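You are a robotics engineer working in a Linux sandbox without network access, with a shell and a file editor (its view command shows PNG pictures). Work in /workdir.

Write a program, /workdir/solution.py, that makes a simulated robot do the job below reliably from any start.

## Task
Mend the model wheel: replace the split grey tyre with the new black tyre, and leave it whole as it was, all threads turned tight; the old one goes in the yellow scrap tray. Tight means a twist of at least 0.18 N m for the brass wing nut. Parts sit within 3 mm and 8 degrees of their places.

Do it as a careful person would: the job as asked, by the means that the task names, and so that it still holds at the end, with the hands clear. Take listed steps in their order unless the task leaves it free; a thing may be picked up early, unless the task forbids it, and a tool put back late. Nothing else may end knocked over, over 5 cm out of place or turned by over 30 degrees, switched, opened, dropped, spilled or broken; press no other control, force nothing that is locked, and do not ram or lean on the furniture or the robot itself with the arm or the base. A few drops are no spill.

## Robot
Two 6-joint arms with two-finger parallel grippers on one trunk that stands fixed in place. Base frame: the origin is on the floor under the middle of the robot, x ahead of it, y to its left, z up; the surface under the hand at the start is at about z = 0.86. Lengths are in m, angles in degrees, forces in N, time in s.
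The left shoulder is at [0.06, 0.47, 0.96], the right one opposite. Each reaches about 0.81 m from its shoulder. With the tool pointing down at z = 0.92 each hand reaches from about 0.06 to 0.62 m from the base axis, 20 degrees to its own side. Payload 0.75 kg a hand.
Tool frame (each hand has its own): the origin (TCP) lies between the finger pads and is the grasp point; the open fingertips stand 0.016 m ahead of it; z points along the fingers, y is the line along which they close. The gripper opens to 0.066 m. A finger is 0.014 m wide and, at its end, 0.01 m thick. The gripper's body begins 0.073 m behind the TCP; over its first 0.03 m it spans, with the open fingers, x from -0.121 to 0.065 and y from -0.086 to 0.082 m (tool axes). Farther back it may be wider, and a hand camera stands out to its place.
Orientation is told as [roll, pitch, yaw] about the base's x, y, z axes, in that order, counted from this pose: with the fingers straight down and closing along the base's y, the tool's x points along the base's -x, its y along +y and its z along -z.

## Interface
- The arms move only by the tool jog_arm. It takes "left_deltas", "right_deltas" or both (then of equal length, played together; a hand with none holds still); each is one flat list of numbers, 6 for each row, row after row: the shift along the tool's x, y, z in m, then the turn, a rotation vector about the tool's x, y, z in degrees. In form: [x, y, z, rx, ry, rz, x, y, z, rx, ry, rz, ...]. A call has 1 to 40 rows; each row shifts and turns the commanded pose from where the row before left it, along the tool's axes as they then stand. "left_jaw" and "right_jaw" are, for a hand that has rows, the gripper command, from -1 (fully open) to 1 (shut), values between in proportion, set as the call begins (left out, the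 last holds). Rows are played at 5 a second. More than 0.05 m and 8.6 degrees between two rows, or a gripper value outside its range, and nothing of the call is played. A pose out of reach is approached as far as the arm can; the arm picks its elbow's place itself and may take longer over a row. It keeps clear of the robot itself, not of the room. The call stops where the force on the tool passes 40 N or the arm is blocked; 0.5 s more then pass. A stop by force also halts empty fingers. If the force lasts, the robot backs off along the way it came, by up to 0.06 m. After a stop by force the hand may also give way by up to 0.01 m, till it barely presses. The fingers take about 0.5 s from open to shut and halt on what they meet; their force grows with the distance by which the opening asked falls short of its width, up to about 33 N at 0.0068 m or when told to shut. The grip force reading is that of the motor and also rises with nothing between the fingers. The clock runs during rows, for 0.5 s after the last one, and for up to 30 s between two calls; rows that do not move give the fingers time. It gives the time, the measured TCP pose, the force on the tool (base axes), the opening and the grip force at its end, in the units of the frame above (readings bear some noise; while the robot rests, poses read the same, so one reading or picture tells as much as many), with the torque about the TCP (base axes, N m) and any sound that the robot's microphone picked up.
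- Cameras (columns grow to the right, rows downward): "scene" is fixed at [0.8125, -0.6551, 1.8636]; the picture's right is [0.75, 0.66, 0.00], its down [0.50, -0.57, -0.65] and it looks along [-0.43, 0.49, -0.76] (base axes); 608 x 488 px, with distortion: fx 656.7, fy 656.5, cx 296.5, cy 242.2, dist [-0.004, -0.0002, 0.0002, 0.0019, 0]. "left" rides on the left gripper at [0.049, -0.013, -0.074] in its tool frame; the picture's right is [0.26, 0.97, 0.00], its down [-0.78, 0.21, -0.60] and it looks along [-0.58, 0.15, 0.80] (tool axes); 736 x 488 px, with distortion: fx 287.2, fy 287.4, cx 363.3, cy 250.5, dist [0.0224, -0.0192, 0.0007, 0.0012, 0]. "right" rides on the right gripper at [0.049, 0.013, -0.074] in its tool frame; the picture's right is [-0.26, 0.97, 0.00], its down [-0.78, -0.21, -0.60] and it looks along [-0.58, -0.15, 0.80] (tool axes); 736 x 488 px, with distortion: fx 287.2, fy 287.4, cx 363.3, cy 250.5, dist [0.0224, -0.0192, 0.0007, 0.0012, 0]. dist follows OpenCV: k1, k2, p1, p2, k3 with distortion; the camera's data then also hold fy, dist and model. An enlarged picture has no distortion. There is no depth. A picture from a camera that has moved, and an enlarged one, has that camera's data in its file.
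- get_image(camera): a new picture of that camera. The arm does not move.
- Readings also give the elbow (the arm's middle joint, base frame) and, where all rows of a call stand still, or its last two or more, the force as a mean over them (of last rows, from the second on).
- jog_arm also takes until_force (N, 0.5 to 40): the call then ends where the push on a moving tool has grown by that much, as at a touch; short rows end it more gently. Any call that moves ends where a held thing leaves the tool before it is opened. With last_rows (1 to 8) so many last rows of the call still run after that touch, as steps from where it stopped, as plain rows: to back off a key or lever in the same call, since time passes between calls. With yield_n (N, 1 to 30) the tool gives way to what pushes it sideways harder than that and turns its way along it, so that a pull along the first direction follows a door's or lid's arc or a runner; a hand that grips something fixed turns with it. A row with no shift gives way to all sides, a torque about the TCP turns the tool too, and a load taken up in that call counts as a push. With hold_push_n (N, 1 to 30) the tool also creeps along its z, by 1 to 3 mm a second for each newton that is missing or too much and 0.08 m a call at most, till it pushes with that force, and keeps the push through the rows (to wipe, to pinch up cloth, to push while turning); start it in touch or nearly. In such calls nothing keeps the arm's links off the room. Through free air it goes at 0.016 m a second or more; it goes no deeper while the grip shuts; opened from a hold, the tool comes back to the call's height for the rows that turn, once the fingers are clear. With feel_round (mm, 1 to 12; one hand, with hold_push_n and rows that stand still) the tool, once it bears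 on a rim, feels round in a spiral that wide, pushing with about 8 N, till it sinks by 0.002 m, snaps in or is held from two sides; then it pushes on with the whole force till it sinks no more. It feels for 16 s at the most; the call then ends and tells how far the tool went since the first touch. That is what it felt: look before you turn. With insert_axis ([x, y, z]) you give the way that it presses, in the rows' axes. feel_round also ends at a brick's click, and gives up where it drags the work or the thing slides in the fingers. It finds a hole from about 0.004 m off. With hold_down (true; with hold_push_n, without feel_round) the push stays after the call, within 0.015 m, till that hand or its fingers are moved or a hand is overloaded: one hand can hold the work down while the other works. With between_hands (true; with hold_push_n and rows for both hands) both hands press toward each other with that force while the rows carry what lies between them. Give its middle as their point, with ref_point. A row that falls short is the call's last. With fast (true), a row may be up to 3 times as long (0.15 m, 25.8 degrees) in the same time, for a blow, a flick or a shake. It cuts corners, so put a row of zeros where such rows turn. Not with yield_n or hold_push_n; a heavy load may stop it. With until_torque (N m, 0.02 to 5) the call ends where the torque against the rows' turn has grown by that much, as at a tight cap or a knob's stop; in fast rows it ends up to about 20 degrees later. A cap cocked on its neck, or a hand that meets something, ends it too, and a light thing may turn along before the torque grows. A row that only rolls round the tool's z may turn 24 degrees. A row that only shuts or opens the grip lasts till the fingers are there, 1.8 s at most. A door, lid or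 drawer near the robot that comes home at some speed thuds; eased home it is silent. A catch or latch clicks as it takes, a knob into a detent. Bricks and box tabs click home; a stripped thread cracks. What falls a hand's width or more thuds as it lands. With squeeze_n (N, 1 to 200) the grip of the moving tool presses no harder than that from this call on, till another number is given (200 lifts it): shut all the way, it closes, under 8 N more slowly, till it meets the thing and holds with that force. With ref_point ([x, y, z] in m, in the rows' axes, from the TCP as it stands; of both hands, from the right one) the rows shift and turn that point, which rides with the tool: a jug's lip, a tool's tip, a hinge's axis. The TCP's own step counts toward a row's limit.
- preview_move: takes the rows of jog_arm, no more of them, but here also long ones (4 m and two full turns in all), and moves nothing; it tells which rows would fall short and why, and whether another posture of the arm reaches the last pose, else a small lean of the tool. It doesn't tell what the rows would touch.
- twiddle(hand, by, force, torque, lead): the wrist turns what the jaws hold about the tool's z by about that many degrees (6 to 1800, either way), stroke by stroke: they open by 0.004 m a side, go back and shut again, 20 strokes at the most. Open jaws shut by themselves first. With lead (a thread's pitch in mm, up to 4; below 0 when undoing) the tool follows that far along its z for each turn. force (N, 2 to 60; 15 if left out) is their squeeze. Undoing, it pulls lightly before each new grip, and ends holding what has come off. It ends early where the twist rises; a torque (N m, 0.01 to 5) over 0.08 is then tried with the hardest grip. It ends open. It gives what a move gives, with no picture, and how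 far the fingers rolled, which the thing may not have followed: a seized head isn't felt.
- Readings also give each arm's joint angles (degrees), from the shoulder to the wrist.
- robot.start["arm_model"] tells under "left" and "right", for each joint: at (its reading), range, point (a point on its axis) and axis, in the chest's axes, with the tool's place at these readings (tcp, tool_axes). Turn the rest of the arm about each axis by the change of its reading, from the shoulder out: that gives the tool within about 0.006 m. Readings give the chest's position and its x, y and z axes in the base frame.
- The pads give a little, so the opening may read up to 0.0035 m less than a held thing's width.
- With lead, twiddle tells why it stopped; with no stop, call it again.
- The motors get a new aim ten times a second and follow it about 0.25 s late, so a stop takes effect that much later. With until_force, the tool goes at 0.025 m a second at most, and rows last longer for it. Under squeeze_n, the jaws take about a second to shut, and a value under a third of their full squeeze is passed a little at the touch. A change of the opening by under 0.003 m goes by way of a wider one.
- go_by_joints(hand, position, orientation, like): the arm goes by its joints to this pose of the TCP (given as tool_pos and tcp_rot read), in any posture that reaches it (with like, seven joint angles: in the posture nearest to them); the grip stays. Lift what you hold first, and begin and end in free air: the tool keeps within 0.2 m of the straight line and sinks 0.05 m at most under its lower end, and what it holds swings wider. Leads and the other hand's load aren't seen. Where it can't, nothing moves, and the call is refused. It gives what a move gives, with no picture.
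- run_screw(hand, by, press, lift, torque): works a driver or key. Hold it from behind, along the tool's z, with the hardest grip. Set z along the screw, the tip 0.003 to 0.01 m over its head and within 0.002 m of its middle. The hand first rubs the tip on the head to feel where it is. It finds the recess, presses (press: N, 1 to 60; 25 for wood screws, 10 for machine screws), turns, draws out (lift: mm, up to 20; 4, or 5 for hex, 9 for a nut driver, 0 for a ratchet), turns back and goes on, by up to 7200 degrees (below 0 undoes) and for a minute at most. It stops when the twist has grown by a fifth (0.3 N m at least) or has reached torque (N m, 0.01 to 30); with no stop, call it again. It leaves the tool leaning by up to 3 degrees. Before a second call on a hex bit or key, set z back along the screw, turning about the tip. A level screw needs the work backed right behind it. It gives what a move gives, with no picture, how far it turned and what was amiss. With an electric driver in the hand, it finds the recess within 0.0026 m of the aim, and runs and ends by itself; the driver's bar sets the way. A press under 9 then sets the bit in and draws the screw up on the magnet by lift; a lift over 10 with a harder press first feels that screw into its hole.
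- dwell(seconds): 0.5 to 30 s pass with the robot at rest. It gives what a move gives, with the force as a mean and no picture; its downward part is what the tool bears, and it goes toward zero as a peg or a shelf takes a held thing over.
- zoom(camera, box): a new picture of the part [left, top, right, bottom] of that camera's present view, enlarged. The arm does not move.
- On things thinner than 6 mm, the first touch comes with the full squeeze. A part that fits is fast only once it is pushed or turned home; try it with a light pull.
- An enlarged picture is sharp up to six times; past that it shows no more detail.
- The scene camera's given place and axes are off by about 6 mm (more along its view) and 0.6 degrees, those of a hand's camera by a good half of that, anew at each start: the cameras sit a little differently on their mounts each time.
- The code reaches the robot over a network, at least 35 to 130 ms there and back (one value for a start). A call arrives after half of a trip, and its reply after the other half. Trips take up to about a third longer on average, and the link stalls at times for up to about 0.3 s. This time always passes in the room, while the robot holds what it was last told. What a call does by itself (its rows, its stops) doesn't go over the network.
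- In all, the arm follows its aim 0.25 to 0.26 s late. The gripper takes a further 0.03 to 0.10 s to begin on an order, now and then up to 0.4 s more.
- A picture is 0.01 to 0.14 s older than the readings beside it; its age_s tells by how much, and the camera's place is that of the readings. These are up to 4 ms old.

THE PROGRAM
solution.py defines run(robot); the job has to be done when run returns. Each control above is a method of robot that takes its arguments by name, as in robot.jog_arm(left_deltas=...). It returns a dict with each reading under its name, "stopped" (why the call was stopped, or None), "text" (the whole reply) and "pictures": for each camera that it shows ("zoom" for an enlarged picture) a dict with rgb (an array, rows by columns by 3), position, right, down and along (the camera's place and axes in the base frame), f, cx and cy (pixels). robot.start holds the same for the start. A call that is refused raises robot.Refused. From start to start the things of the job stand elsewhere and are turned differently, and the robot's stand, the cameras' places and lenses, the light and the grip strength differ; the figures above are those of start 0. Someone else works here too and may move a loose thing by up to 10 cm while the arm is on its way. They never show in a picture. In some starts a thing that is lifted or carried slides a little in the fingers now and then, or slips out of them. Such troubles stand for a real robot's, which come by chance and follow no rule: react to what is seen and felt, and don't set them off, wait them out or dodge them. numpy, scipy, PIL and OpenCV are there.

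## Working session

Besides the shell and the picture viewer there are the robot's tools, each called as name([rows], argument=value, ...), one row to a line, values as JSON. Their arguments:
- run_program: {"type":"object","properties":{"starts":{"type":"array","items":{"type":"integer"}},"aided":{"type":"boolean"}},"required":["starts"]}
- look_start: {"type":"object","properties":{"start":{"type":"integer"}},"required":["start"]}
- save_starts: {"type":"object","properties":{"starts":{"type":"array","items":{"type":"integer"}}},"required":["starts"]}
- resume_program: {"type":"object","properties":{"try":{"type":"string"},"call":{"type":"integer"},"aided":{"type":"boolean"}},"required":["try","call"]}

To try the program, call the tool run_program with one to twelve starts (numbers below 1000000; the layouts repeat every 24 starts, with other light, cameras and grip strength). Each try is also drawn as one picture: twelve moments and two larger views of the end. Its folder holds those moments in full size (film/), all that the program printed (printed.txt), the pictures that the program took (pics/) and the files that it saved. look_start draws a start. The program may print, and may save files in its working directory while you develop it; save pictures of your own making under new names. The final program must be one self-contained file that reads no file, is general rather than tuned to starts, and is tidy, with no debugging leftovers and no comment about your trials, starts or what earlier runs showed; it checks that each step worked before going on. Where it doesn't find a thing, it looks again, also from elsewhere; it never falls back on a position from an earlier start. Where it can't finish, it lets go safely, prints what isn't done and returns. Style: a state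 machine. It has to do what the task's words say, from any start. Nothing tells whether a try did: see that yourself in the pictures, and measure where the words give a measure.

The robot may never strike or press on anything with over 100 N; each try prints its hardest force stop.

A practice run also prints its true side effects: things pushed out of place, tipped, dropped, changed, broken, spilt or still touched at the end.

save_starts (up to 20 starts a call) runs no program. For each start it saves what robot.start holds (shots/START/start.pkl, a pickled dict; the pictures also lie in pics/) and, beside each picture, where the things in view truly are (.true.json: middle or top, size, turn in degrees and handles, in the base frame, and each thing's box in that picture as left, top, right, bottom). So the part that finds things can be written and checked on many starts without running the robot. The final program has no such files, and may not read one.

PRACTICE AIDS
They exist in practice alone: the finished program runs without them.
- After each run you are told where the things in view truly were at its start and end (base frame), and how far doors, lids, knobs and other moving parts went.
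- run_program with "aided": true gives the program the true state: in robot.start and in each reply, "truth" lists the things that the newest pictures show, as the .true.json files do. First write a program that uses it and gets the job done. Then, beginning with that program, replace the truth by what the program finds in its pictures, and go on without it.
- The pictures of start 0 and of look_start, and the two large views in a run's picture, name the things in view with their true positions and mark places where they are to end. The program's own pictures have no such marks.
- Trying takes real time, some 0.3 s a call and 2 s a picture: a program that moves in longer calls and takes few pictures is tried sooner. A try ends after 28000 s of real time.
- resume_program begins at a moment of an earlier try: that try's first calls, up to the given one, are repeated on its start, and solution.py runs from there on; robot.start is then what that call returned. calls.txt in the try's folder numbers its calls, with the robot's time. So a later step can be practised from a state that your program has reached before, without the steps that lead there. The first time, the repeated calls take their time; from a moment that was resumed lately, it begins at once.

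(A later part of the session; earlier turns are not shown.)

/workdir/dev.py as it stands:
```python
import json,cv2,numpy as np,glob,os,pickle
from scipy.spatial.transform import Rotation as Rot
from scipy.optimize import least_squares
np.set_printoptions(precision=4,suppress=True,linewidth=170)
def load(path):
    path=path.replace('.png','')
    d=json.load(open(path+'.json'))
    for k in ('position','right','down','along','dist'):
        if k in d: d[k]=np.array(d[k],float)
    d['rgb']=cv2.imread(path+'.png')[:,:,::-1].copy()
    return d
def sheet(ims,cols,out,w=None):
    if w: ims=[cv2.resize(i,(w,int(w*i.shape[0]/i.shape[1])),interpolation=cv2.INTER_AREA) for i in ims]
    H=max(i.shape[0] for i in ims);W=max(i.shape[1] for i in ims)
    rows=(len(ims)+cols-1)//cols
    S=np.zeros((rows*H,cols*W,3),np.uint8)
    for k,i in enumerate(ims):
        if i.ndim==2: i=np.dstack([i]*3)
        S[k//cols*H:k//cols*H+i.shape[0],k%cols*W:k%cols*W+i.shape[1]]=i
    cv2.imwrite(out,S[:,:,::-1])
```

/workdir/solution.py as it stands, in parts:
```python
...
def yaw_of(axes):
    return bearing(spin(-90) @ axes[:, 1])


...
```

```bash
cd /workdir; sed -n 1200,1540p solution.py
```

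```text
        arm.creep(tool_place - 0.008 * UP, slack=0.004, step=0.002, ease=0)
        way, radius = -along(bearing(self.carried(arm).axes[:, 2])), self.part.radius
        for shift, squeeze in ((0.006 * way, 200), (0.55 * radius * way, 7), (radius * (0.5 * way - 0.15 * UP), 7)):
            place, axes = arm.pose()
            arm.move(place + shift, axes, step=0.002, jaw=1, squeeze_n=squeeze)

    def put_down(self, arm, place, solids=None, look=True):
        """Set the held part down at a place and see how it came to rest; with no look, it has to be looked for again."""
        part = self.part
        yaw, tool_place, axes = self.best_setting(arm, place, arm.azimuth(place) + np.arange(-150, 151, 15), solids)
        self.travel(arm, *arm.above(tool_place, axes, 0.035))
        if look:
            self.in_hand(arm)
            _, tool_place, axes = self.best_setting(arm, place, [yaw], solids)
        arm.approach(tool_place, axes, 0.018)
        askew = look and self.carried(arm).tilt > 30
        if askew:
            self.roll_upright(arm, tool_place)
        else:
            arm.creep(tool_place - 0.002 * UP, slack=0.004)
        self.let_go(arm)
        level, part.last_place = look and not askew, place
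        part.pose = Pose(at(part.pose.place, place[2]), righting(part.pose.axes[:, 2]) @ part.pose.axes) if level else None
        if level:
            self.spot(arm, part)

    def spare_place(self, arms):
        """The best place for the held part: on bare table, near the wheel, far from the edge and within reach of these arms."""
        chart, radius = self.chart, self.part.radius
        places = np.dstack([chart.places, np.full(chart.room.shape, TABLE + 0.05)])
        slack = np.min([arm.slack(places, FINGERS_DOWN) + 0.03 * (arm is not self.main) for arm in arms], axis=0)
        gaps = [chart.away_from(other.pose.carry(other.shape.middle)) - other.radius
                for other in self.parts if other.pose and other is not self.part]
        room, away = np.min([chart.room, chart.inland] + gaps, axis=0), chart.away_from(self.axle)
        worth = (4 * np.minimum(room - radius, 0.035) + np.minimum(slack, 0.05) + 2 * np.minimum(slack, 0)
                 + np.minimum(chart.inland, 0.1) - 0.5 * away - 4 * np.maximum(0.105 - away, 0) - (room < radius + 0.005))
        cell = np.unravel_index(worth.argmax(), worth.shape)
        return at(chart.places[cell], TABLE)

    def set_aside(self, arm, taker, look=True):
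        """Put the held part on the table, where the taker can get it too."""
        self.rise(arm, self.TRAVEL)
        solids = self.survey(self.part)
        self.put_down(arm, self.spare_place((arm, taker)), solids, look)

    def take_off(self, part):
        arm, square = self.take(part, [self.main])
        self.set_aside(arm, self.main, square)

    def fetch(self, part, takers, skew):
        """Get a part into the hand of one of the takers, askew by so many degrees at most; it may be set down on the way."""
        for _ in range(8):
            arm, square = self.take(part, takers)
            if square and arm in takers and self.in_hand(arm) <= skew:
                return arm
            self.set_aside(arm, takers[0], square)
        raise Failed(f'the {part.name} cannot be taken squarely')

    def put_on(self, arm, part, skew, roll=0):
        """Lower the held part onto the axle till its foot is down at its seat; a nut only as far as the thread."""
        yaw, home = arm.azimuth(self.axle) + roll, part.entry - 0.001 if part is self.nut else part.seat
        middle = (part.entry + home) / 2
        self.travel(arm, *arm.above(*self.standing(at(self.axle, middle), yaw), self.CLEAR + 0.008 - middle))
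        for shift in 0.0012 * np.array([[0, 0, 0], [1, 0, 0], [-1, 0, 0], [0, 1, 0], [0, -1, 0]]):
            if self.in_hand(arm) > skew + 3:
                break
            arm.approach(*self.standing(at(self.axle + shift, middle), yaw), self.CLEAR - middle)
            goal = at(self.axle + shift, home - 0.002)
            short = arm.creep(goal, self.held.place, step=0.002, ease=0.004 * (part is not self.nut))
            self.check_grip(arm)
            if short < 0.005:
                return
            self.lift(arm)
        raise Mishap(f'the {part.name} does not go onto the axle')

    def fit(self, part, skew):
        """One try at seating a part on the axle, with a look at how it sits."""
        arm = self.fetch(part, [self.main], skew)
        self.put_on(arm, part, skew)
        self.let_go(arm)
        self.spot(arm, part)

    # The wing nut

    def see_nut(self):
        """Look at the nut on the stud, between the open fingers; the height of its foot."""
        nut = self.part = self.nut
        view = self.close_up(self.main, nut, nut.pose, 0.008)
        guesses = nut.rests(self.axle, nut.pose.place[2] + np.array([-0.0015, 0.0015]))
        pose, mark = match([view], NUT, guesses, 0.005, [1, 1, 3, 2, 2, 10])
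        if mark < 0.3 or apart(pose.place, self.axle) > 0.004:
            raise Mishap('the wing nut is not on the stud')
        nut.pose = Pose(at(self.axle, pose.place[2]), spin(pose.yaw))
        return pose.place[2]

    def on_stud(self):
        return self.on_axle(self.nut) and apart(self.nut.pose.place, self.axle) < 0.004 and self.nut.pose.tilt < 15

    def grip_nut(self, sense):
        """Grip the nut on the stud with the hand rolled back for a stroke; sense 1 undoes it."""
        arm, nut = self.main, self.nut
        azimuth = arm.azimuth(self.axle)
        place = at(self.axle, max(0.9467, nut.pose.place[2] + 0.018))
        axes = pointing_down(azimuth + sense * (wrap(sense * (nut.pose.yaw - azimuth) + 70, 180) - 70))
        here = Pose(*arm.pose())
        if apart(here.place, place) > 0.005 or here.place[2] > place[2] + 0.012 or here.tilt < 177:
            self.travel(arm, *arm.above(place, axes, 0.03))
            arm.open_to(nut.opening, 1)
            arm.approach(place, axes, 0.02)
        else:
            arm.roll_to(wrap(yaw_of(axes) - azimuth))
        for tries in range(4):
            height = arm.pose()[0][2]
            if not 0.9448 < height < place[2] + 0.002:
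                arm.creep(at(place, np.clip(height, 0.9465, place[2] + 0.001)), step=0.002)
            elif tries:
                break
            arm.centre(place, 0.0008)
        self.shut(arm, nut, nut.width)

    def release_nut(self):
        arm = self.main
        self.nut.pose, self.held = Pose(self.nut.pose.place, spin(self.carried(arm).yaw)), None
        arm.open_to(self.nut.opening)
        return self.see_nut()

    # States

    def find_wheel(self):
        for arm in self.arms:
            self.park(arm)
        self.stand = self.sight_wheel()
        self.axle, self.chart = self.stand.place, Chart(self.stand.place, 0.34)
        self.chart.find_edge(self.overview, self.axle)
        self.main = min(self.arms, key=lambda arm: apart(self.axle, arm.shoulder))
        self.find_tray()
        for part in (self.nut, self.ring, self.old_tyre, self.rim):
            part.pose = Pose(at(self.axle, part.seat))
        self.locate(self.new_tyre, afar=True)
        self.calibrate(self.main, WHEEL, self.stand, (RING, Pose(at(self.axle, self.ring.seat))))
        self.see_nut()
        return self.undo_nut

    def undo_nut(self):
        """Half turns, till the nut has climbed the thread and climbs no more; the wheel has to stay down as it is lifted."""
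        arm, nut = self.main, self.nut
        if not self.on_stud():
            return self.remove_nut
        heights = [nut.pose.place[2]]
        while True:
            high = heights[-1] > nut.seat + 0.004
            self.grip_nut(1)
            ended = (arm.roll_to(110, 12, until_torque=0.25) if high else arm.roll_to(110))['stopped']
            level = len(heights) > 5 and sum(heights[-2:]) - sum(heights[-6:-4]) < 0.0024
            if high and (ended or level or self.carried(arm).place[2] > nut.entry):
                break
            heights.append(self.release_nut())
            if len(heights) > 30:
                raise Failed('the wing nut does not come loose')
        foot = self.carried(arm).place
        arm.creep(foot + 0.003 * UP, self.held.place, ease=0)
        view = self.close_up(arm, self.ring, self.ring.pose, 0.008)
        ring, mark = match([view], RING, self.ring.near(self.ring.pose), 0.004, [2, 2, 3, 2, 2, 1])
        if mark > 0.2 and ring.place[2] > self.ring.seat + 0.002:
            arm.creep(at(foot, heights[-1]), self.held.place)
            self.release_nut()
            return self.undo_nut
        self.lift(arm)
        self.set_aside(arm, arm)
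        return self.remove_nut

    def remove_nut(self):
        if not self.on_axle(self.nut):
            return self.start_nut if self.refitted else self.remove_ring
        self.take_off(self.nut)
        return self.remove_nut

    def remove_ring(self):
        if not self.on_axle(self.ring):
            return self.scrap_tyre
        self.take_off(self.ring)
        return self.remove_ring

    def scrapped(self):
        """Whether the grey tyre lies on the floor of the tray."""
        if self.tray is None:
            self.find_tray()
        tyre = self.locate(self.old_tyre)
        return self.in_tray(tyre.place, 0.036) and self.old_tyre.lowest(tyre) < TABLE + 0.012 and tyre.tilt < 12

    def scrap_tyre(self):
        """A tyre that has fallen into the tray is taken up once more, if it can be, and set down properly."""
        if self.scrapped() and self.binned:
            return self.inspect if self.tight else self.fit_tyre
        self.binned = self.scrapped()
        swings = {arm: arm.swing_for(self.tray.place + 0.05 * UP, FINGERS_DOWN) for arm in self.arms}
        takers = [arm for arm in self.arms if swings[arm] <= max(22, min(swings.values()))]
        arm, self.binned = self.fetch(self.old_tyre, takers, 30), False
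        for _ in range(3):
            place = self.tray.place
            self.travel(arm, at(place - 0.03 * along(arm.azimuth(place)), self.TRAVEL + 0.02))
            if not self.see_tray([self.scene(), arm.look()]):
                raise Mishap('the scrap tray is not to be seen')
            if apart(place, self.tray.place) < 0.015:
                break
        if arm.swing_for(self.tray.place + 0.05 * UP, FINGERS_DOWN) > 36:
            raise Mishap('the scrap tray is beyond this arm')
        self.put_down(arm, self.tray.place + 0.004 * UP)
        self.binned = True
        return self.scrap_tyre

    def rim_seated(self):
        if self.rim.pose is not None:
            self.travel(self.main, at(self.axle, self.TRAVEL))
            self.spot(self.main, self.rim)
        return self.seated(self.rim)

    def fit_tyre(self):
        tyre = self.new_tyre
        if self.seated(tyre):
            return self.fit_ring
        if self.on_axle(tyre):
            self.take_off(tyre)
        elif self.rim_seated():
            self.fit(tyre, 26)
        else:
            self.fit(self.rim, 15)
        return self.fit_tyre

    def fit_ring(self):
        if self.seated(self.ring):
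            return self.start_nut
        self.fit(self.ring, 14)
        return self.fit_ring

    def start_nut(self):
        """Set the nut on the stud and give it most of a turn."""
        self.refitted = True
        if self.on_stud():
            return self.drive_nut
        arm = self.fetch(self.nut, [self.main], 6)
        self.put_on(arm, self.nut, 6, 140)
        self.nut.pose = self.carried(arm)
        arm.roll_to(-140, 14)
        arm.nudge(0.008 * UP)
        self.release_nut()
        return self.drive_nut

    def drive_nut(self):
        """Half turns, till the nut meets the ring."""
        arm, nut = self.main, self.nut
        if not self.on_stud():
            return self.start_nut
        heights = []
        while len(heights) < 8 or sum(heights[-2:]) < sum(heights[-8:-6]) - 0.002:
            self.grip_nut(-1)
            met = arm.roll_to(-110, 10, until_torque=0.12)['stopped']
            heights.append(self.release_nut())
            if met and heights[-1] < nut.seat + 0.002:
                return self.tighten_nut
        return self.undo_nut

    def tighten_nut(self):
        arm, twists = self.main, [0.0]
        self.locate(self.nut)
        self.grip_nut(-1)
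        while np.mean(twists[-2:]) < self.TIGHT and arm.roll_angle() > -150 and len(twists) < 80:
            arm.jog([0, 0, 0, 0, 0, 1.5] * 2 + STILL * 3)
            twists.append(arm.now().torque[2])
        self.tight = self.release_nut() < self.nut.seat + 0.0025 and np.mean(twists[-2:]) >= self.TIGHT
        return self.inspect if self.tight else self.drive_nut

    def inspect(self):
        self.travel(self.main, at(self.axle, self.TRAVEL))
        for part in (self.nut, self.ring):
            self.locate(part)
            self.spot(self.main, part)
        if not (self.on_stud() and self.seated(self.ring)):
            raise Failed('the wheel is not whole')
        self.find_tray()
        self.old_tyre.pose = None
        self.locate(self.old_tyre, afar=True)
        return None if self.scrapped() else self.scrap_tyre

    def aloft(self, arm):
        """Whether a part is in the hand and would fall if it were let go. Fingers that have lost it may hold the axle instead."""
        if self.held is None or arm.now().gap < 0.002:
            return False
        pose, lost = self.carried(arm), arm.now().gap < self.width - 0.006
        clear = TABLE + 0.012 if apart(pose.place, self.axle) > 0.015 else STUD + 0.004 if lost else self.part.entry + 0.001
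        return self.part.lowest(pose) > clear

    def recover(self):
        """After a mishap: set down what is still in the hand, get clear, and forget where the part was."""
        arm, part = self.busy, self.part
        if arm is None:
            return
        try:
            if self.aloft(arm):
                self.width, arm.least_gap = arm.now().gap, None
                self.set_aside(arm, self.main, look=False)
        finally:
            if part:
                known = self.carried(arm) if self.held else part.pose
                part.pose, part.last_place = None, known.place if known else part.last_place
            self.held = None
            arm.open_to(max(0.04, arm.now().gap + 0.01))
            self.rise(arm, self.TRAVEL)
            arm.open_to(0.066, 1)


def run(robot):
    job = Job(robot)
    state, trouble, mishaps = job.find_wheel, None, 0
    for _ in range(60):
        try:
            if trouble:
                job.recover()
            trouble = None
            state = state()
        except (Mishap, robot.Refused) as mishap:
            print('Mishap:', mishap)
            trouble, mishaps = mishap, mishaps + 1
        except Exception as failure:
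            trouble = failure
            break
        if state is None or mishaps > 12:
            break
    for step in [job.recover] * bool(trouble) + [job.withdraw]:
        try:
            step()
        except Exception as failure:
            print('While clearing the hands:', failure)
    if state is None:
        print('Done: the new tyre is on, the wing nut is tight and the old tyre is in the tray.')
    else:
        print(f'Not done: "{state.__name__.replace("_", " ")}" and the steps after it;', trouble or 'too many tries')
```

```bash
cd /workdir; ls runs/045_start81/pics | head -8; cat runs/045_start81/pics/010_zoom.json 2>/dev/null | head -c 900; echo; cat t32.py | head -40; cat sh.py; awk '{printf "%s:%s:%s ", $1,$2,substr($4,1,1)}' runs/045_start81/calls.txt | tr ' ' '\n' | grep ':z' | tr '\n' ' '
```

```text
000_left.json
000_left.png
000_right.json
000_right.png
000_scene.json
000_scene.png
004_zoom.json
004_zoom.png

from ds import *
def zooms(run):
    L=sorted(int(os.path.basename(f).split('_')[0]) for f in glob.glob(f'/workdir/runs/{run}/pics/*zoom.json'))
    C=[int(l.split()[0]) for l in open(f'/workdir/runs/{run}/calls.txt') if l.split()[-1]=='zoom']
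    assert len(L)==len(C),(len(L),len(C))
    return dict(zip(C,L))
def pic(run,n):
    f=f'/workdir/runs/{run}/pics/{n:03d}_zoom'; j=json.load(open(f+'.json')); j['rgb']=cv2.imread(f+'.png')[:,:,::-1].copy(); return j
def job_before(run,call):
    class L: pass
    ns=sorted(int(os.path.basename(f)[5:-4]) for f in glob.glob(f'/workdir/runs/{run}/state*.pkl'))
    later=[n for n in ns if n>=call]
    return restore(L,f'/workdir/runs/{run}/state{later[0] if later else ns[-1]}.pkl')[0]
def grounds(run):
    """(call, scene view, hand view, job) of each survey"""
    Z=zooms(run); out=[]
    for l in open(f'/workdir/runs/{run}/log.txt'):
        if 'ground/look' in l:
            c=int(l.split()[0][1:]); side='left' if l.split()[2]=='l' else 'right'
            job=job_before(run,c); arm=[a for a in job.arms if a.side==side][0]
            s=View(pic(run,Z[c-1]),job.scene_white); p=pic(run,Z[c+1]); h=View(p,arm.white)
            # correct approximately: rebuild the tool reading from the camera pose and solve the joints
            A=h.axes@arm.lens_axes.T; P=h.place-A@arm.lens_place
            q=arm.rest.copy(); s0=json.load(open(f'/workdir/runs/{run}/pics/000_{side}.json'))
            A0=np.c_[s0['right'],s0['down'],s0['along']]@arm.lens_axes.T
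            from scipy.optimize import least_squares
            def f(q):
                pl,ax,_=arm.chain(q); return np.r_[(pl-P)*5,rotvec_of(ax@A0@A.T),1e-3*(q-arm.rest)]
            q=min((least_squares(f,q+[0,0,0,0,0,d]) for d in(0,2,-2)),key=lambda r:r.cost).x
            r=object.__new__(Reading); r.place,r.axes,r.joints=P,A,q
            h.arm,h.reading=arm,r; h.correct()
            out.append((c,l.split()[1],s,h,job))
    return out
if __name__=='__main__':
    G=grounds(sys.argv[1]); print([(g[0],g[1]) for g in G])
    c,_,s,h,job=[g for g in G if g[0]==int(sys.argv[2])][0]
    ch=Chart(job.axle,.34)
    def top(v):
        px=v.project(np.dstack([ch.places,np.full(ch.places.shape[:2],TABLE)])); return sample(v.rgb,px)*v.shows(px)[...,None]
    ch.survey([s,h])
import sys,cv2
from dev import sheet
ims=[]
for a in sys.argv[1:]:
    run,ns=a.split(':')
    for n in ns.split(','):
        ims.append(cv2.imread(f'runs/{run}/see{int(n):03d}.jpg')[:,:,::-1])
sheet(ims,min(3,len(ims)),'tmp/s.png',520)
3:5.5:z 4:5.8:z 5:6.1:z 6:6.3:z 7:6.5:z 13:15.2:z 17:20.4:z 21:27.6:z 25:32.2:z 27:33.9:z 59:65.0:z 79:85.7:z 90:98.9:z 112:121.3:z 118:131.3:z 124:140.8:z 132:152.1:z 141:163.8:z 149:175.1:z 163:192.3:z 171:204.8:z 177:215.8:z 184:227.5:z 190:238.6:z 202:251.5:z 206:254.2:z 208:255.3:z 212:259.7:z 226:272.1:z 227:272.3:z 229:273.4:z 236:280.5:z 269:307.2:z 271:308.3:z 275:313.2:z 293:328.0:z 294:328.2:z 296:329.3:z 302:336.4:z 350:374.4:z 353:377.3:z 355:378.4:z 359:382.0:z 375:395.5:z 380:400.6:z 381:400.7:z 383:401.8:z 391:413.8:z 395:418.7:z 399:425.8:z 403:430.5:z 410:441.2:z 432:459.9:z 434:461.0:z 438:466.1:z 454:480.4:z 455:480.5:z 457:481.6:z 464:495.4:z 493:519.0:z 498:524.2:z 547:563.6:z 548:563.8:z 550:564.9:z 557:573.8:z 572:589.3:z 573:590.5:z 575:591.5:z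 579:595.8:z 596:610.4:z 601:616.4:z 627:637.4:z 628:637.6:z 630:638.6:z 637:645.8:z 654:660.3:z 659:669.6:z 685:694.7:z 695:708.9:z 704:722.8:z 726:747.4:z 735:761.3:z 744:775.2:z 776:807.0:z 788:823.4:z 796:837.5:z 805:852.6:z 828:877.4:z 842:895.7:z 870:939.4:z 876:945.6:z 878:946.9:z 882:952.6:z 883:952.9:z 
```

```bash
cd /workdir; cat > tmp/cs.py <<'E'
import sys,glob,os,cv2,numpy as np
run=sys.argv[1]; lo,hi=int(sys.argv[2]),int(sys.argv[3])
L=sorted(int(os.path.basename(f).split('_')[0]) for f in glob.glob(f'/workdir/runs/{run}/pics/*zoom.json'))
C=[int(l.split()[0]) for l in open(f'/workdir/runs/{run}/calls.txt') if l.split()[-1]=='zoom']
ims=[]
for c,n in zip(C,L):
    if lo<=c<=hi:
        im=cv2.imread(f'/workdir/runs/{run}/pics/{n:03d}_zoom.png'); im=cv2.resize(im,(250,170),interpolation=cv2.INTER_AREA)
        cv2.putText(im,str(c),(3,16),0,0.55,(0,255,0),2); ims.append(im)
W=6
while len(ims)%W: ims.append(np.zeros_like(ims[0]))
cv2.imwrite('/workdir/tmp/s.png',np.vstack([np.hstack(ims[i:i+W]) for i in range(0,len(ims),W)]))
E
python3 tmp/cs.py 045_start81 200 710
```

```text
(no output)
```

View /workdir/tmp/s.png

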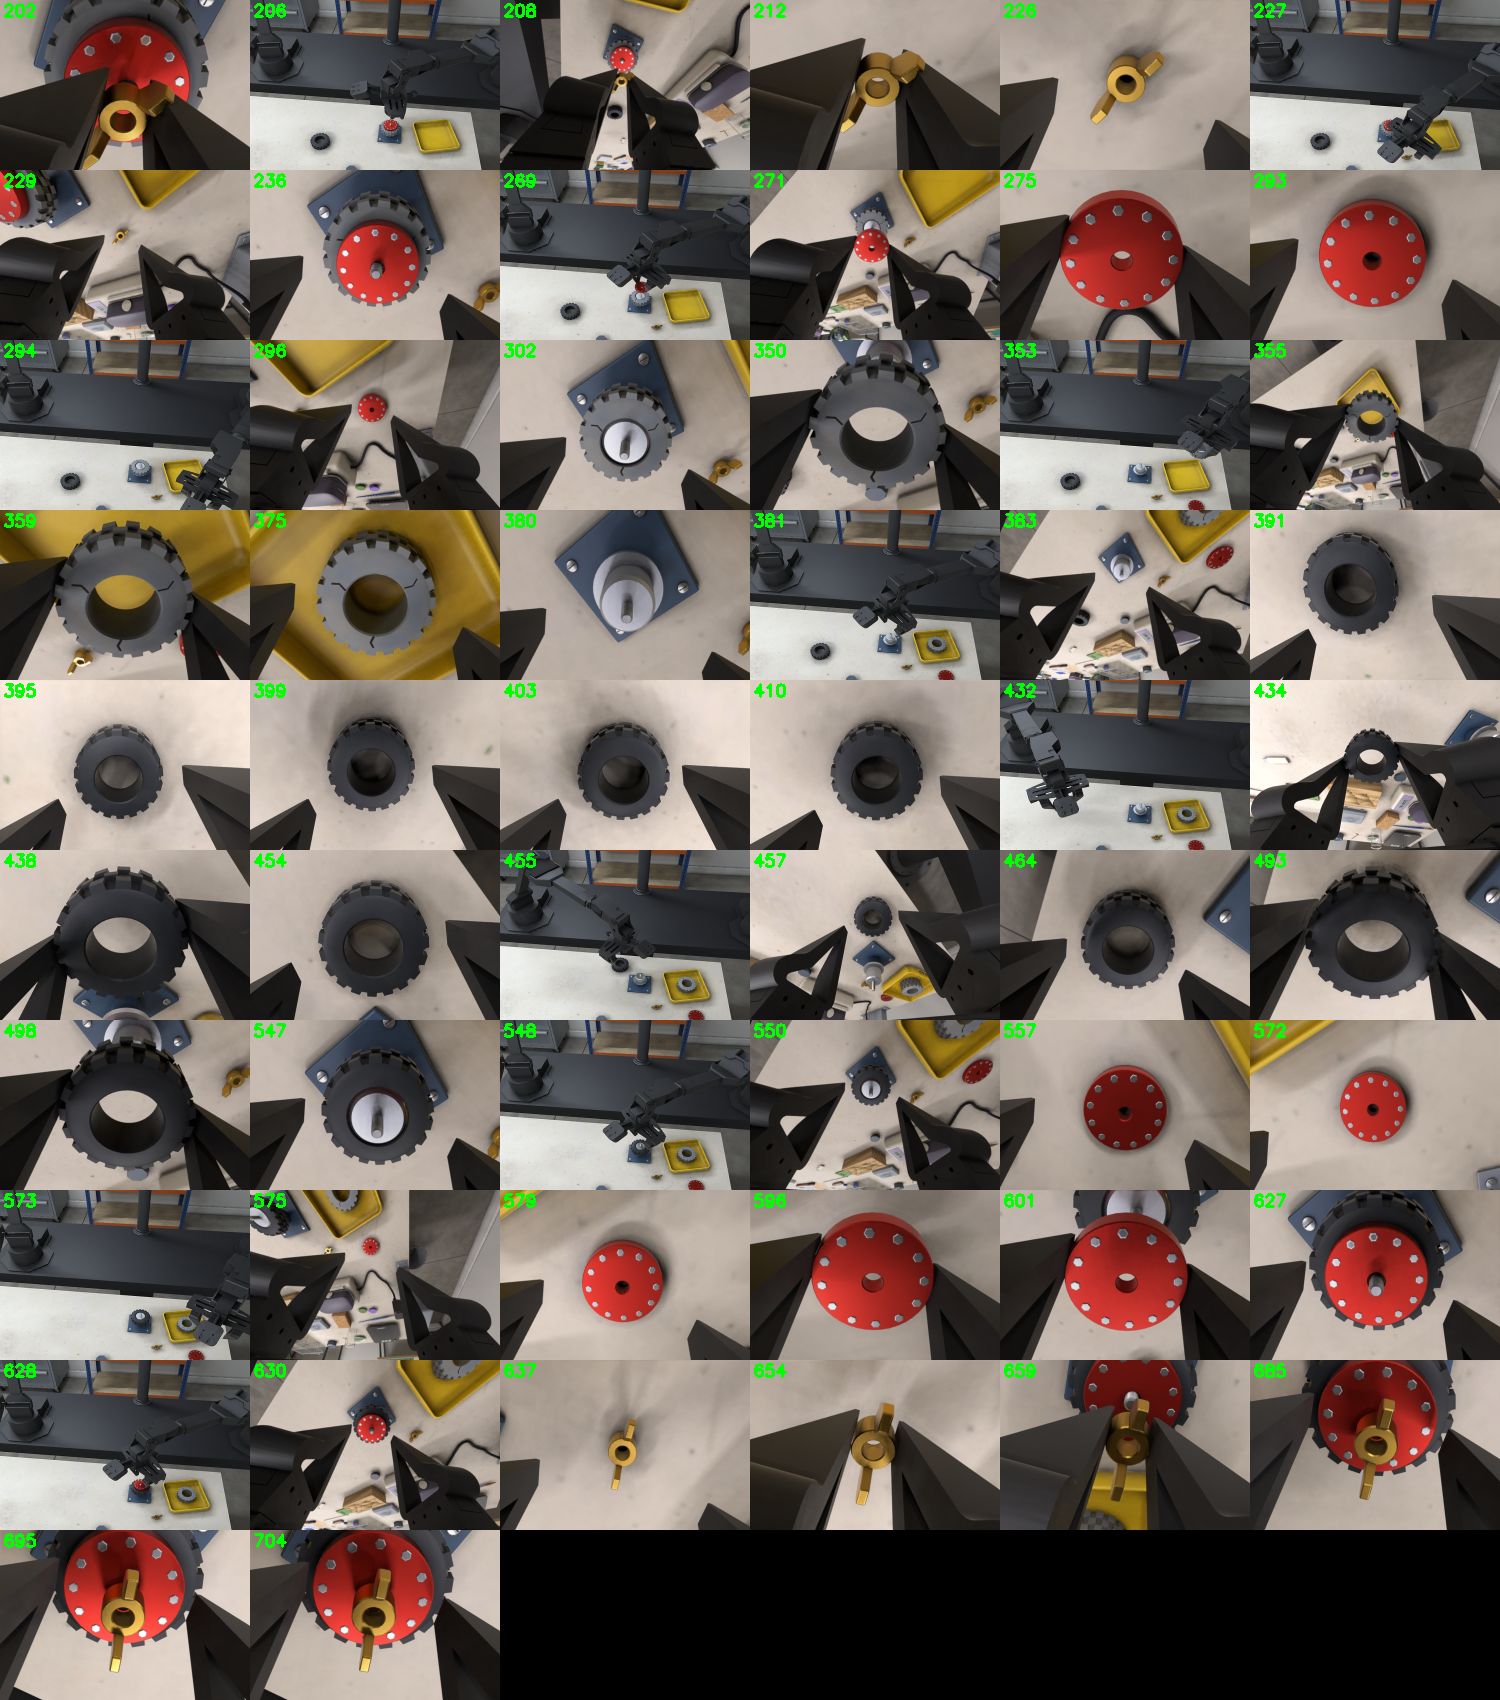

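```bash
cd /workdir; sed -n 555,573p runs/045_start81/calls.txt; cat > tmp/peek.py <<'E'
def run(robot):
    s = robot.start
    print(s['text'][:900])
    robot.zoom(camera='scene', box=[380, 300, 608, 488])
    robot.get_image(camera='left')
    robot.get_image(camera='scene')
E
cp tmp/peek.py solution.py
```

```text
555 572.7 s jog_arm
556 573.7 s jog_arm
557 573.8 s zoom
558 575.1 s jog_arm
559 576.1 s jog_arm
560 576.9 s jog_arm
561 577.6 s jog_arm
562 578.4 s jog_arm
563 579.2 s jog_arm
564 580.1 s jog_arm
565 581.5 s jog_arm
566 583.2 s jog_arm
567 584.0 s jog_arm
568 584.9 s jog_arm
569 587.5 s jog_arm
570 588.3 s jog_arm
571 589.2 s jog_arm
572 589.3 s zoom
573 590.5 s zoom
```

resume_program(try="045_start81", call=564)

```text
start 81: the program ran to its end; ended at 571 s after 3 calls; force stops 0; side effects: cw rim tipped; picture: runs/046_start81/film.png
truly, at the start (base frame, m): new black tyre middle [0.459, -0.179, 0.872], turned -6.0 degrees; red bead ring middle [0.4, 0.03, 0.922], turned -90.0 degrees; brass wing nut middle [0.4, 0.03, 0.935], turned -90.0 degrees; split grey tyre middle [0.4, 0.03, 0.906], turned -90.0 degrees; yellow scrap tray top [0.398, 0.171, 0.864], turned -76.0 degrees; yellow scrap tray middle [0.398, 0.171, 0.872], turned -76.0 degrees; right catch of the spare battery middle [0.596, 0.05, 0.919], slid to -0.0 (shut 0.0, open 0.003); failed grey print with shifted layers middle [0.556, -0.069, 0.867], turned 164.0 degrees; battery charger plug middle [0.65, 0.248, 0.96], turned 0.0 degrees; battery charger cord middle [0.625, 0.19, 0.874]; spare drill battery middle [0.63, 0.05, 0.918], turned 0.0 degrees; battery charger middle [0.63, 0.03, 0.884], turned 0.0 degrees
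truly, at the end (base frame, m): new black tyre middle [0.327, -0.043, 0.872], turned 22.0 degrees; red bead ring middle [0.272, -0.018, 0.864], turned -48.0 degrees; brass wing nut middle [0.305, 0.035, 0.868], turned 114.0 degrees; split grey tyre middle [0.43, 0.064, 0.894], turned -47.0 degrees; yellow scrap tray top [0.398, 0.171, 0.864], turned -76.0 degrees; silver wheel rim middle [0.427, 0.061, 0.894], turned -46.0 degrees; yellow scrap tray middle [0.398, 0.171, 0.872], turned -76.0 degrees; failed grey print with shifted layers middle [0.556, -0.069, 0.867], turned 164.0 degrees; white USB test lamp middle [0.597, -0.419, 0.864], turned 105.0 degrees; wooden backing block middle [0.65, -0.19, 0.879], turned 94.0 degrees
truly, parts that move: right catch of the spare battery slides from 0 (shut) to 3 (open) mm: -0 at the start, -0 to -0 on the way, -0 at the end
clock: 570.4
left_tool_pos: [0.3329, 0.0915, 0.9156]
left_tcp_rot: [-3.8, -5.0, 109.6]
left_ft_force: [5.0, -7.0, -1.0]
left_torque: [0.1, 0.13, 0.05]
left_finger_gap: 0.0511
left_grip_force: 0.1
left_joint angles: [56.3, 27.6, 0.0, 78.7, -5.0, 77.6, 166.9]
left_elbow: [0.1658, 0.3104, 1.198]
right_tool_pos: [0.2933, -0.4375, 1.0974]
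right_tcp_rot: [-0.2, 1.9, 0.8]
right_ft_force: [0.0, -0.4, -0.5]
right_torque: [-0.01, 0.01, 0.0]
right_finger_gap: 0.066
right_grip_force: 0.1
right_joint angles: [7.9, -21.7, 0.0, 104.7, 0.1, 98.9, 7.0]
right_elbow: [0.0067, -0.4782, 1.2616]
left joints allow a turn about the tool's z of: [340.0, 0.0]
chest position: [-0.0, -0.0, 0.9599]
chest axes: [[1.0, 0.0, 0.0], [0.0, 1.0, 0.0], [0.0, 0.0, 1.0]]
```

```bash
cd /workdir; cp tmp/final_v8.py solution.py; md5sum solution.py; ls runs/046_start81 runs/046_start81/film; ls runs/046_start81/pics | wc -l; wc -l runs/046_start81/calls.txt; diff <(head -564 runs/045_start81/calls.txt | awk '{print $1,$4}') <(head -564 runs/046_start81/calls.txt| awk '{print $1,$4}') | head; paste <(head -564 runs/045_start81/calls.txt) <(head -564 runs/046_start81/calls.txt) | awk 'NR<12 || NR%25==0'
```

```text
6b52dc7a6bc0309c41ceb167521369e5  solution.py
runs/046_start81:
calls.txt
film
film.png
pics
printed.txt
solution.py

runs/046_start81/film:
00_0s.png
01_25s.png
02_62s.png
03_83s.png
04_105s.png
05_150s.png
06_188s.png
07_261s.png
08_324s.png
09_401s.png
10_547s.png
11_571s.png
6
567 runs/046_start81/calls.txt
1 2.5 s jog_arm	1 2.5 s jog_arm
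2 5.4 s jog_arm	2 5.4 s jog_arm
3 5.5 s zoom	3 5.5 s zoom
4 5.8 s zoom	4 5.7 s zoom
5 6.1 s zoom	5 6.0 s zoom
6 6.3 s zoom	6 6.3 s zoom
7 6.5 s zoom	7 6.5 s zoom
8 11.5 s jog_arm	8 11.5 s jog_arm
9 12.3 s jog_arm	9 12.2 s jog_arm
10 13.2 s jog_arm	10 13.2 s jog_arm
11 14.2 s jog_arm	11 13.9 s jog_arm
25 32.2 s zoom	25 31.7 s zoom
50 55.5 s jog_arm	50 54.7 s jog_arm
75 80.7 s jog_arm	75 79.2 s jog_arm
100 109.0 s jog_arm	100 107.0 s jog_arm
125 143.8 s jog_arm	125 141.6 s jog_arm
150 177.9 s jog_arm	150 176.3 s jog_arm
175 214.7 s jog_arm	175 212.7 s jog_arm
200 250.4 s jog_arm	200 250.6 s jog_arm
225 272.0 s jog_arm	225 271.8 s jog_arm
250 291.9 s jog_arm	250 291.4 s jog_arm
275 313.2 s zoom	275 312.1 s zoom
300 335.4 s jog_arm	300 333.6 s jog_arm
325 355.4 s jog_arm	325 354.0 s jog_arm
350 374.4 s zoom	350 373.7 s zoom
375 395.5 s zoom	375 394.2 s zoom
400 428.6 s jog_arm	400 424.7 s jog_arm
425 453.2 s jog_arm	425 449.3 s jog_arm
450 477.3 s jog_arm	450 473.2 s jog_arm
475 504.2 s jog_arm	475 496.3 s jog_arm
500 525.9 s jog_arm	500 518.4 s jog_arm
525 545.8 s jog_arm	525 538.0 s jog_arm
550 564.9 s zoom	550 557.2 s zoom
```

View /workdir/runs/046_start81/film.png

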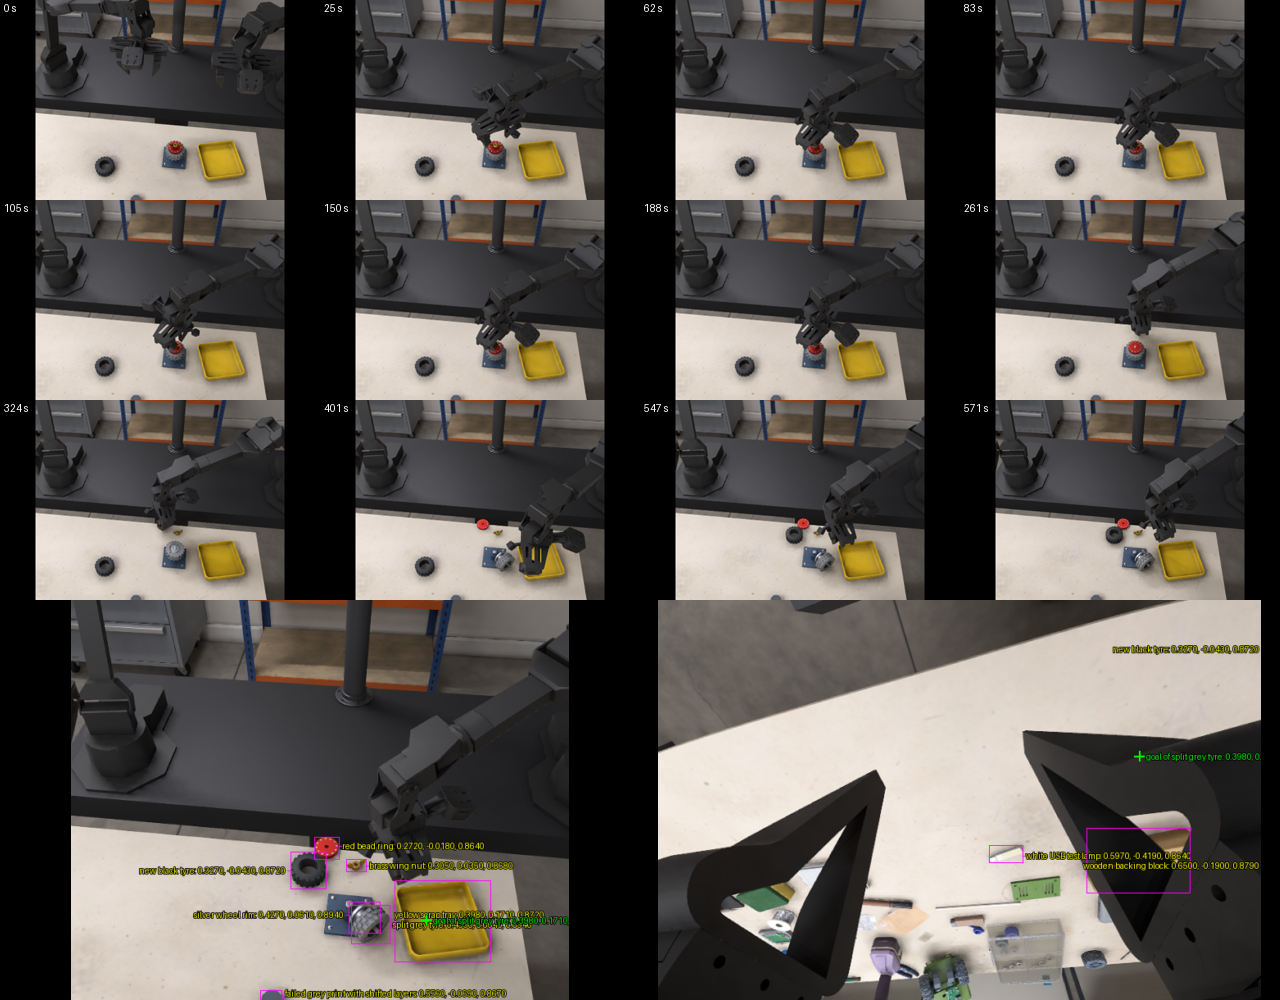

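```bash
cd /workdir; cat > tmp/b81.py <<'E'
import sys,json,glob,os,numpy as np,cv2
sys.path.insert(0,'/workdir')
from solution import *
run='045_start81'
L=sorted(int(os.path.basename(f).split('_')[0]) for f in glob.glob(f'/workdir/runs/{run}/pics/*zoom.json'))
C=[int(l.split()[0]) for l in open(f'/workdir/runs/{run}/calls.txt') if l.split()[-1]=='zoom']
Z=dict(zip(C,L))
s0=json.load(open(f'/workdir/runs/{run}/pics/000_left.json')); print({k:v for k,v in s0.items() if k!='rgb'})
lens_place=np.array([0.049,-0.013,-0.074]); lens_axes=np.array([[0.26,0.97,0],[-0.78,0.21,-0.60],[-0.58,0.15,0.80]]).T
for c in (275,293,557,572,579,596):
    j=json.load(open(f'/workdir/runs/{run}/pics/{Z[c]:03d}_zoom.json'))
    A=np.c_[j['right'],j['down'],j['along']]@np.linalg.inv(lens_axes); P=np.array(j['position'])-A@lens_place
    print(c,Z[c],P.round(3),'yaw',round(yaw_of(A)),'z',A[:,2].round(2),'x',A[:,0].round(2),'cam',np.round(j['position'],3))
    if c==557:
        for nm,p in (('tail',[-0.121,0,-0.073]),('cam',[0.065,0,-0.07]),('rail+',[0,0.086,-0.073]),('rail-',[0,-0.086,-0.073])): print('   ',nm,(P+A@p).round(3))
a=cv2.imread(f'/workdir/runs/{run}/pics/{Z[575]:03d}_zoom.png'); b=cv2.imread(f'/workdir/runs/{run}/pics/{Z[550]:03d}_zoom.png')
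cv2.imwrite('/workdir/tmp/s.png',np.hstack([a,b]))
E
python3 tmp/b81.py
```

```text
{'position': [0.2615, 0.157, 1.1809], 'right': [-0.2533, 0.9673, 0.0143], 'down': [0.7818, 0.196, 0.5919], 'along': [0.5698, 0.1611, -0.8059], 'f': 287.2, 'cx': 363.3, 'cy': 250.5, 'fy': 287.4, 'dist': [0.0224, -0.0192, 0.0007, 0.0012, 0], 'model': 'radial', 'age_s': 0.038}
275 312 [0.512 0.192 0.92 ] yaw -30 z [ 0.15 -0.01 -0.99] x [-0.85  0.5  -0.13] cam [0.453 0.206 0.987]
293 331 [0.506 0.195 0.906] yaw -31 z [ 0.06  0.04 -1.  ] x [-0.85  0.51 -0.03] cam [0.452 0.206 0.977]
557 605 [0.509 0.192 0.91 ] yaw 45 z [ 0.12  0.   -0.99] x [-0.7  -0.71 -0.08] cam [0.476 0.148 0.981]
    tail [0.585 0.278 0.992]
    cam [0.456 0.146 0.975]
    rail+ [0.441 0.253 0.975]
    rail- [0.561 0.132 0.99 ]
572 621 [0.491 0.204 1.018] yaw -30 z [ 0.06  0.04 -1.  ] x [-0.86  0.49 -0.03] cam [0.438 0.214 1.089]
579 628 [0.508 0.193 0.911] yaw -30 z [ 0.12 -0.   -0.99] x [-0.85  0.51 -0.1 ] cam [0.45  0.207 0.979]
596 645 [0.505 0.195 0.902] yaw -31 z [ 0.06  0.04 -1.  ] x [-0.85  0.52 -0.02] cam [0.452 0.206 0.974]
```

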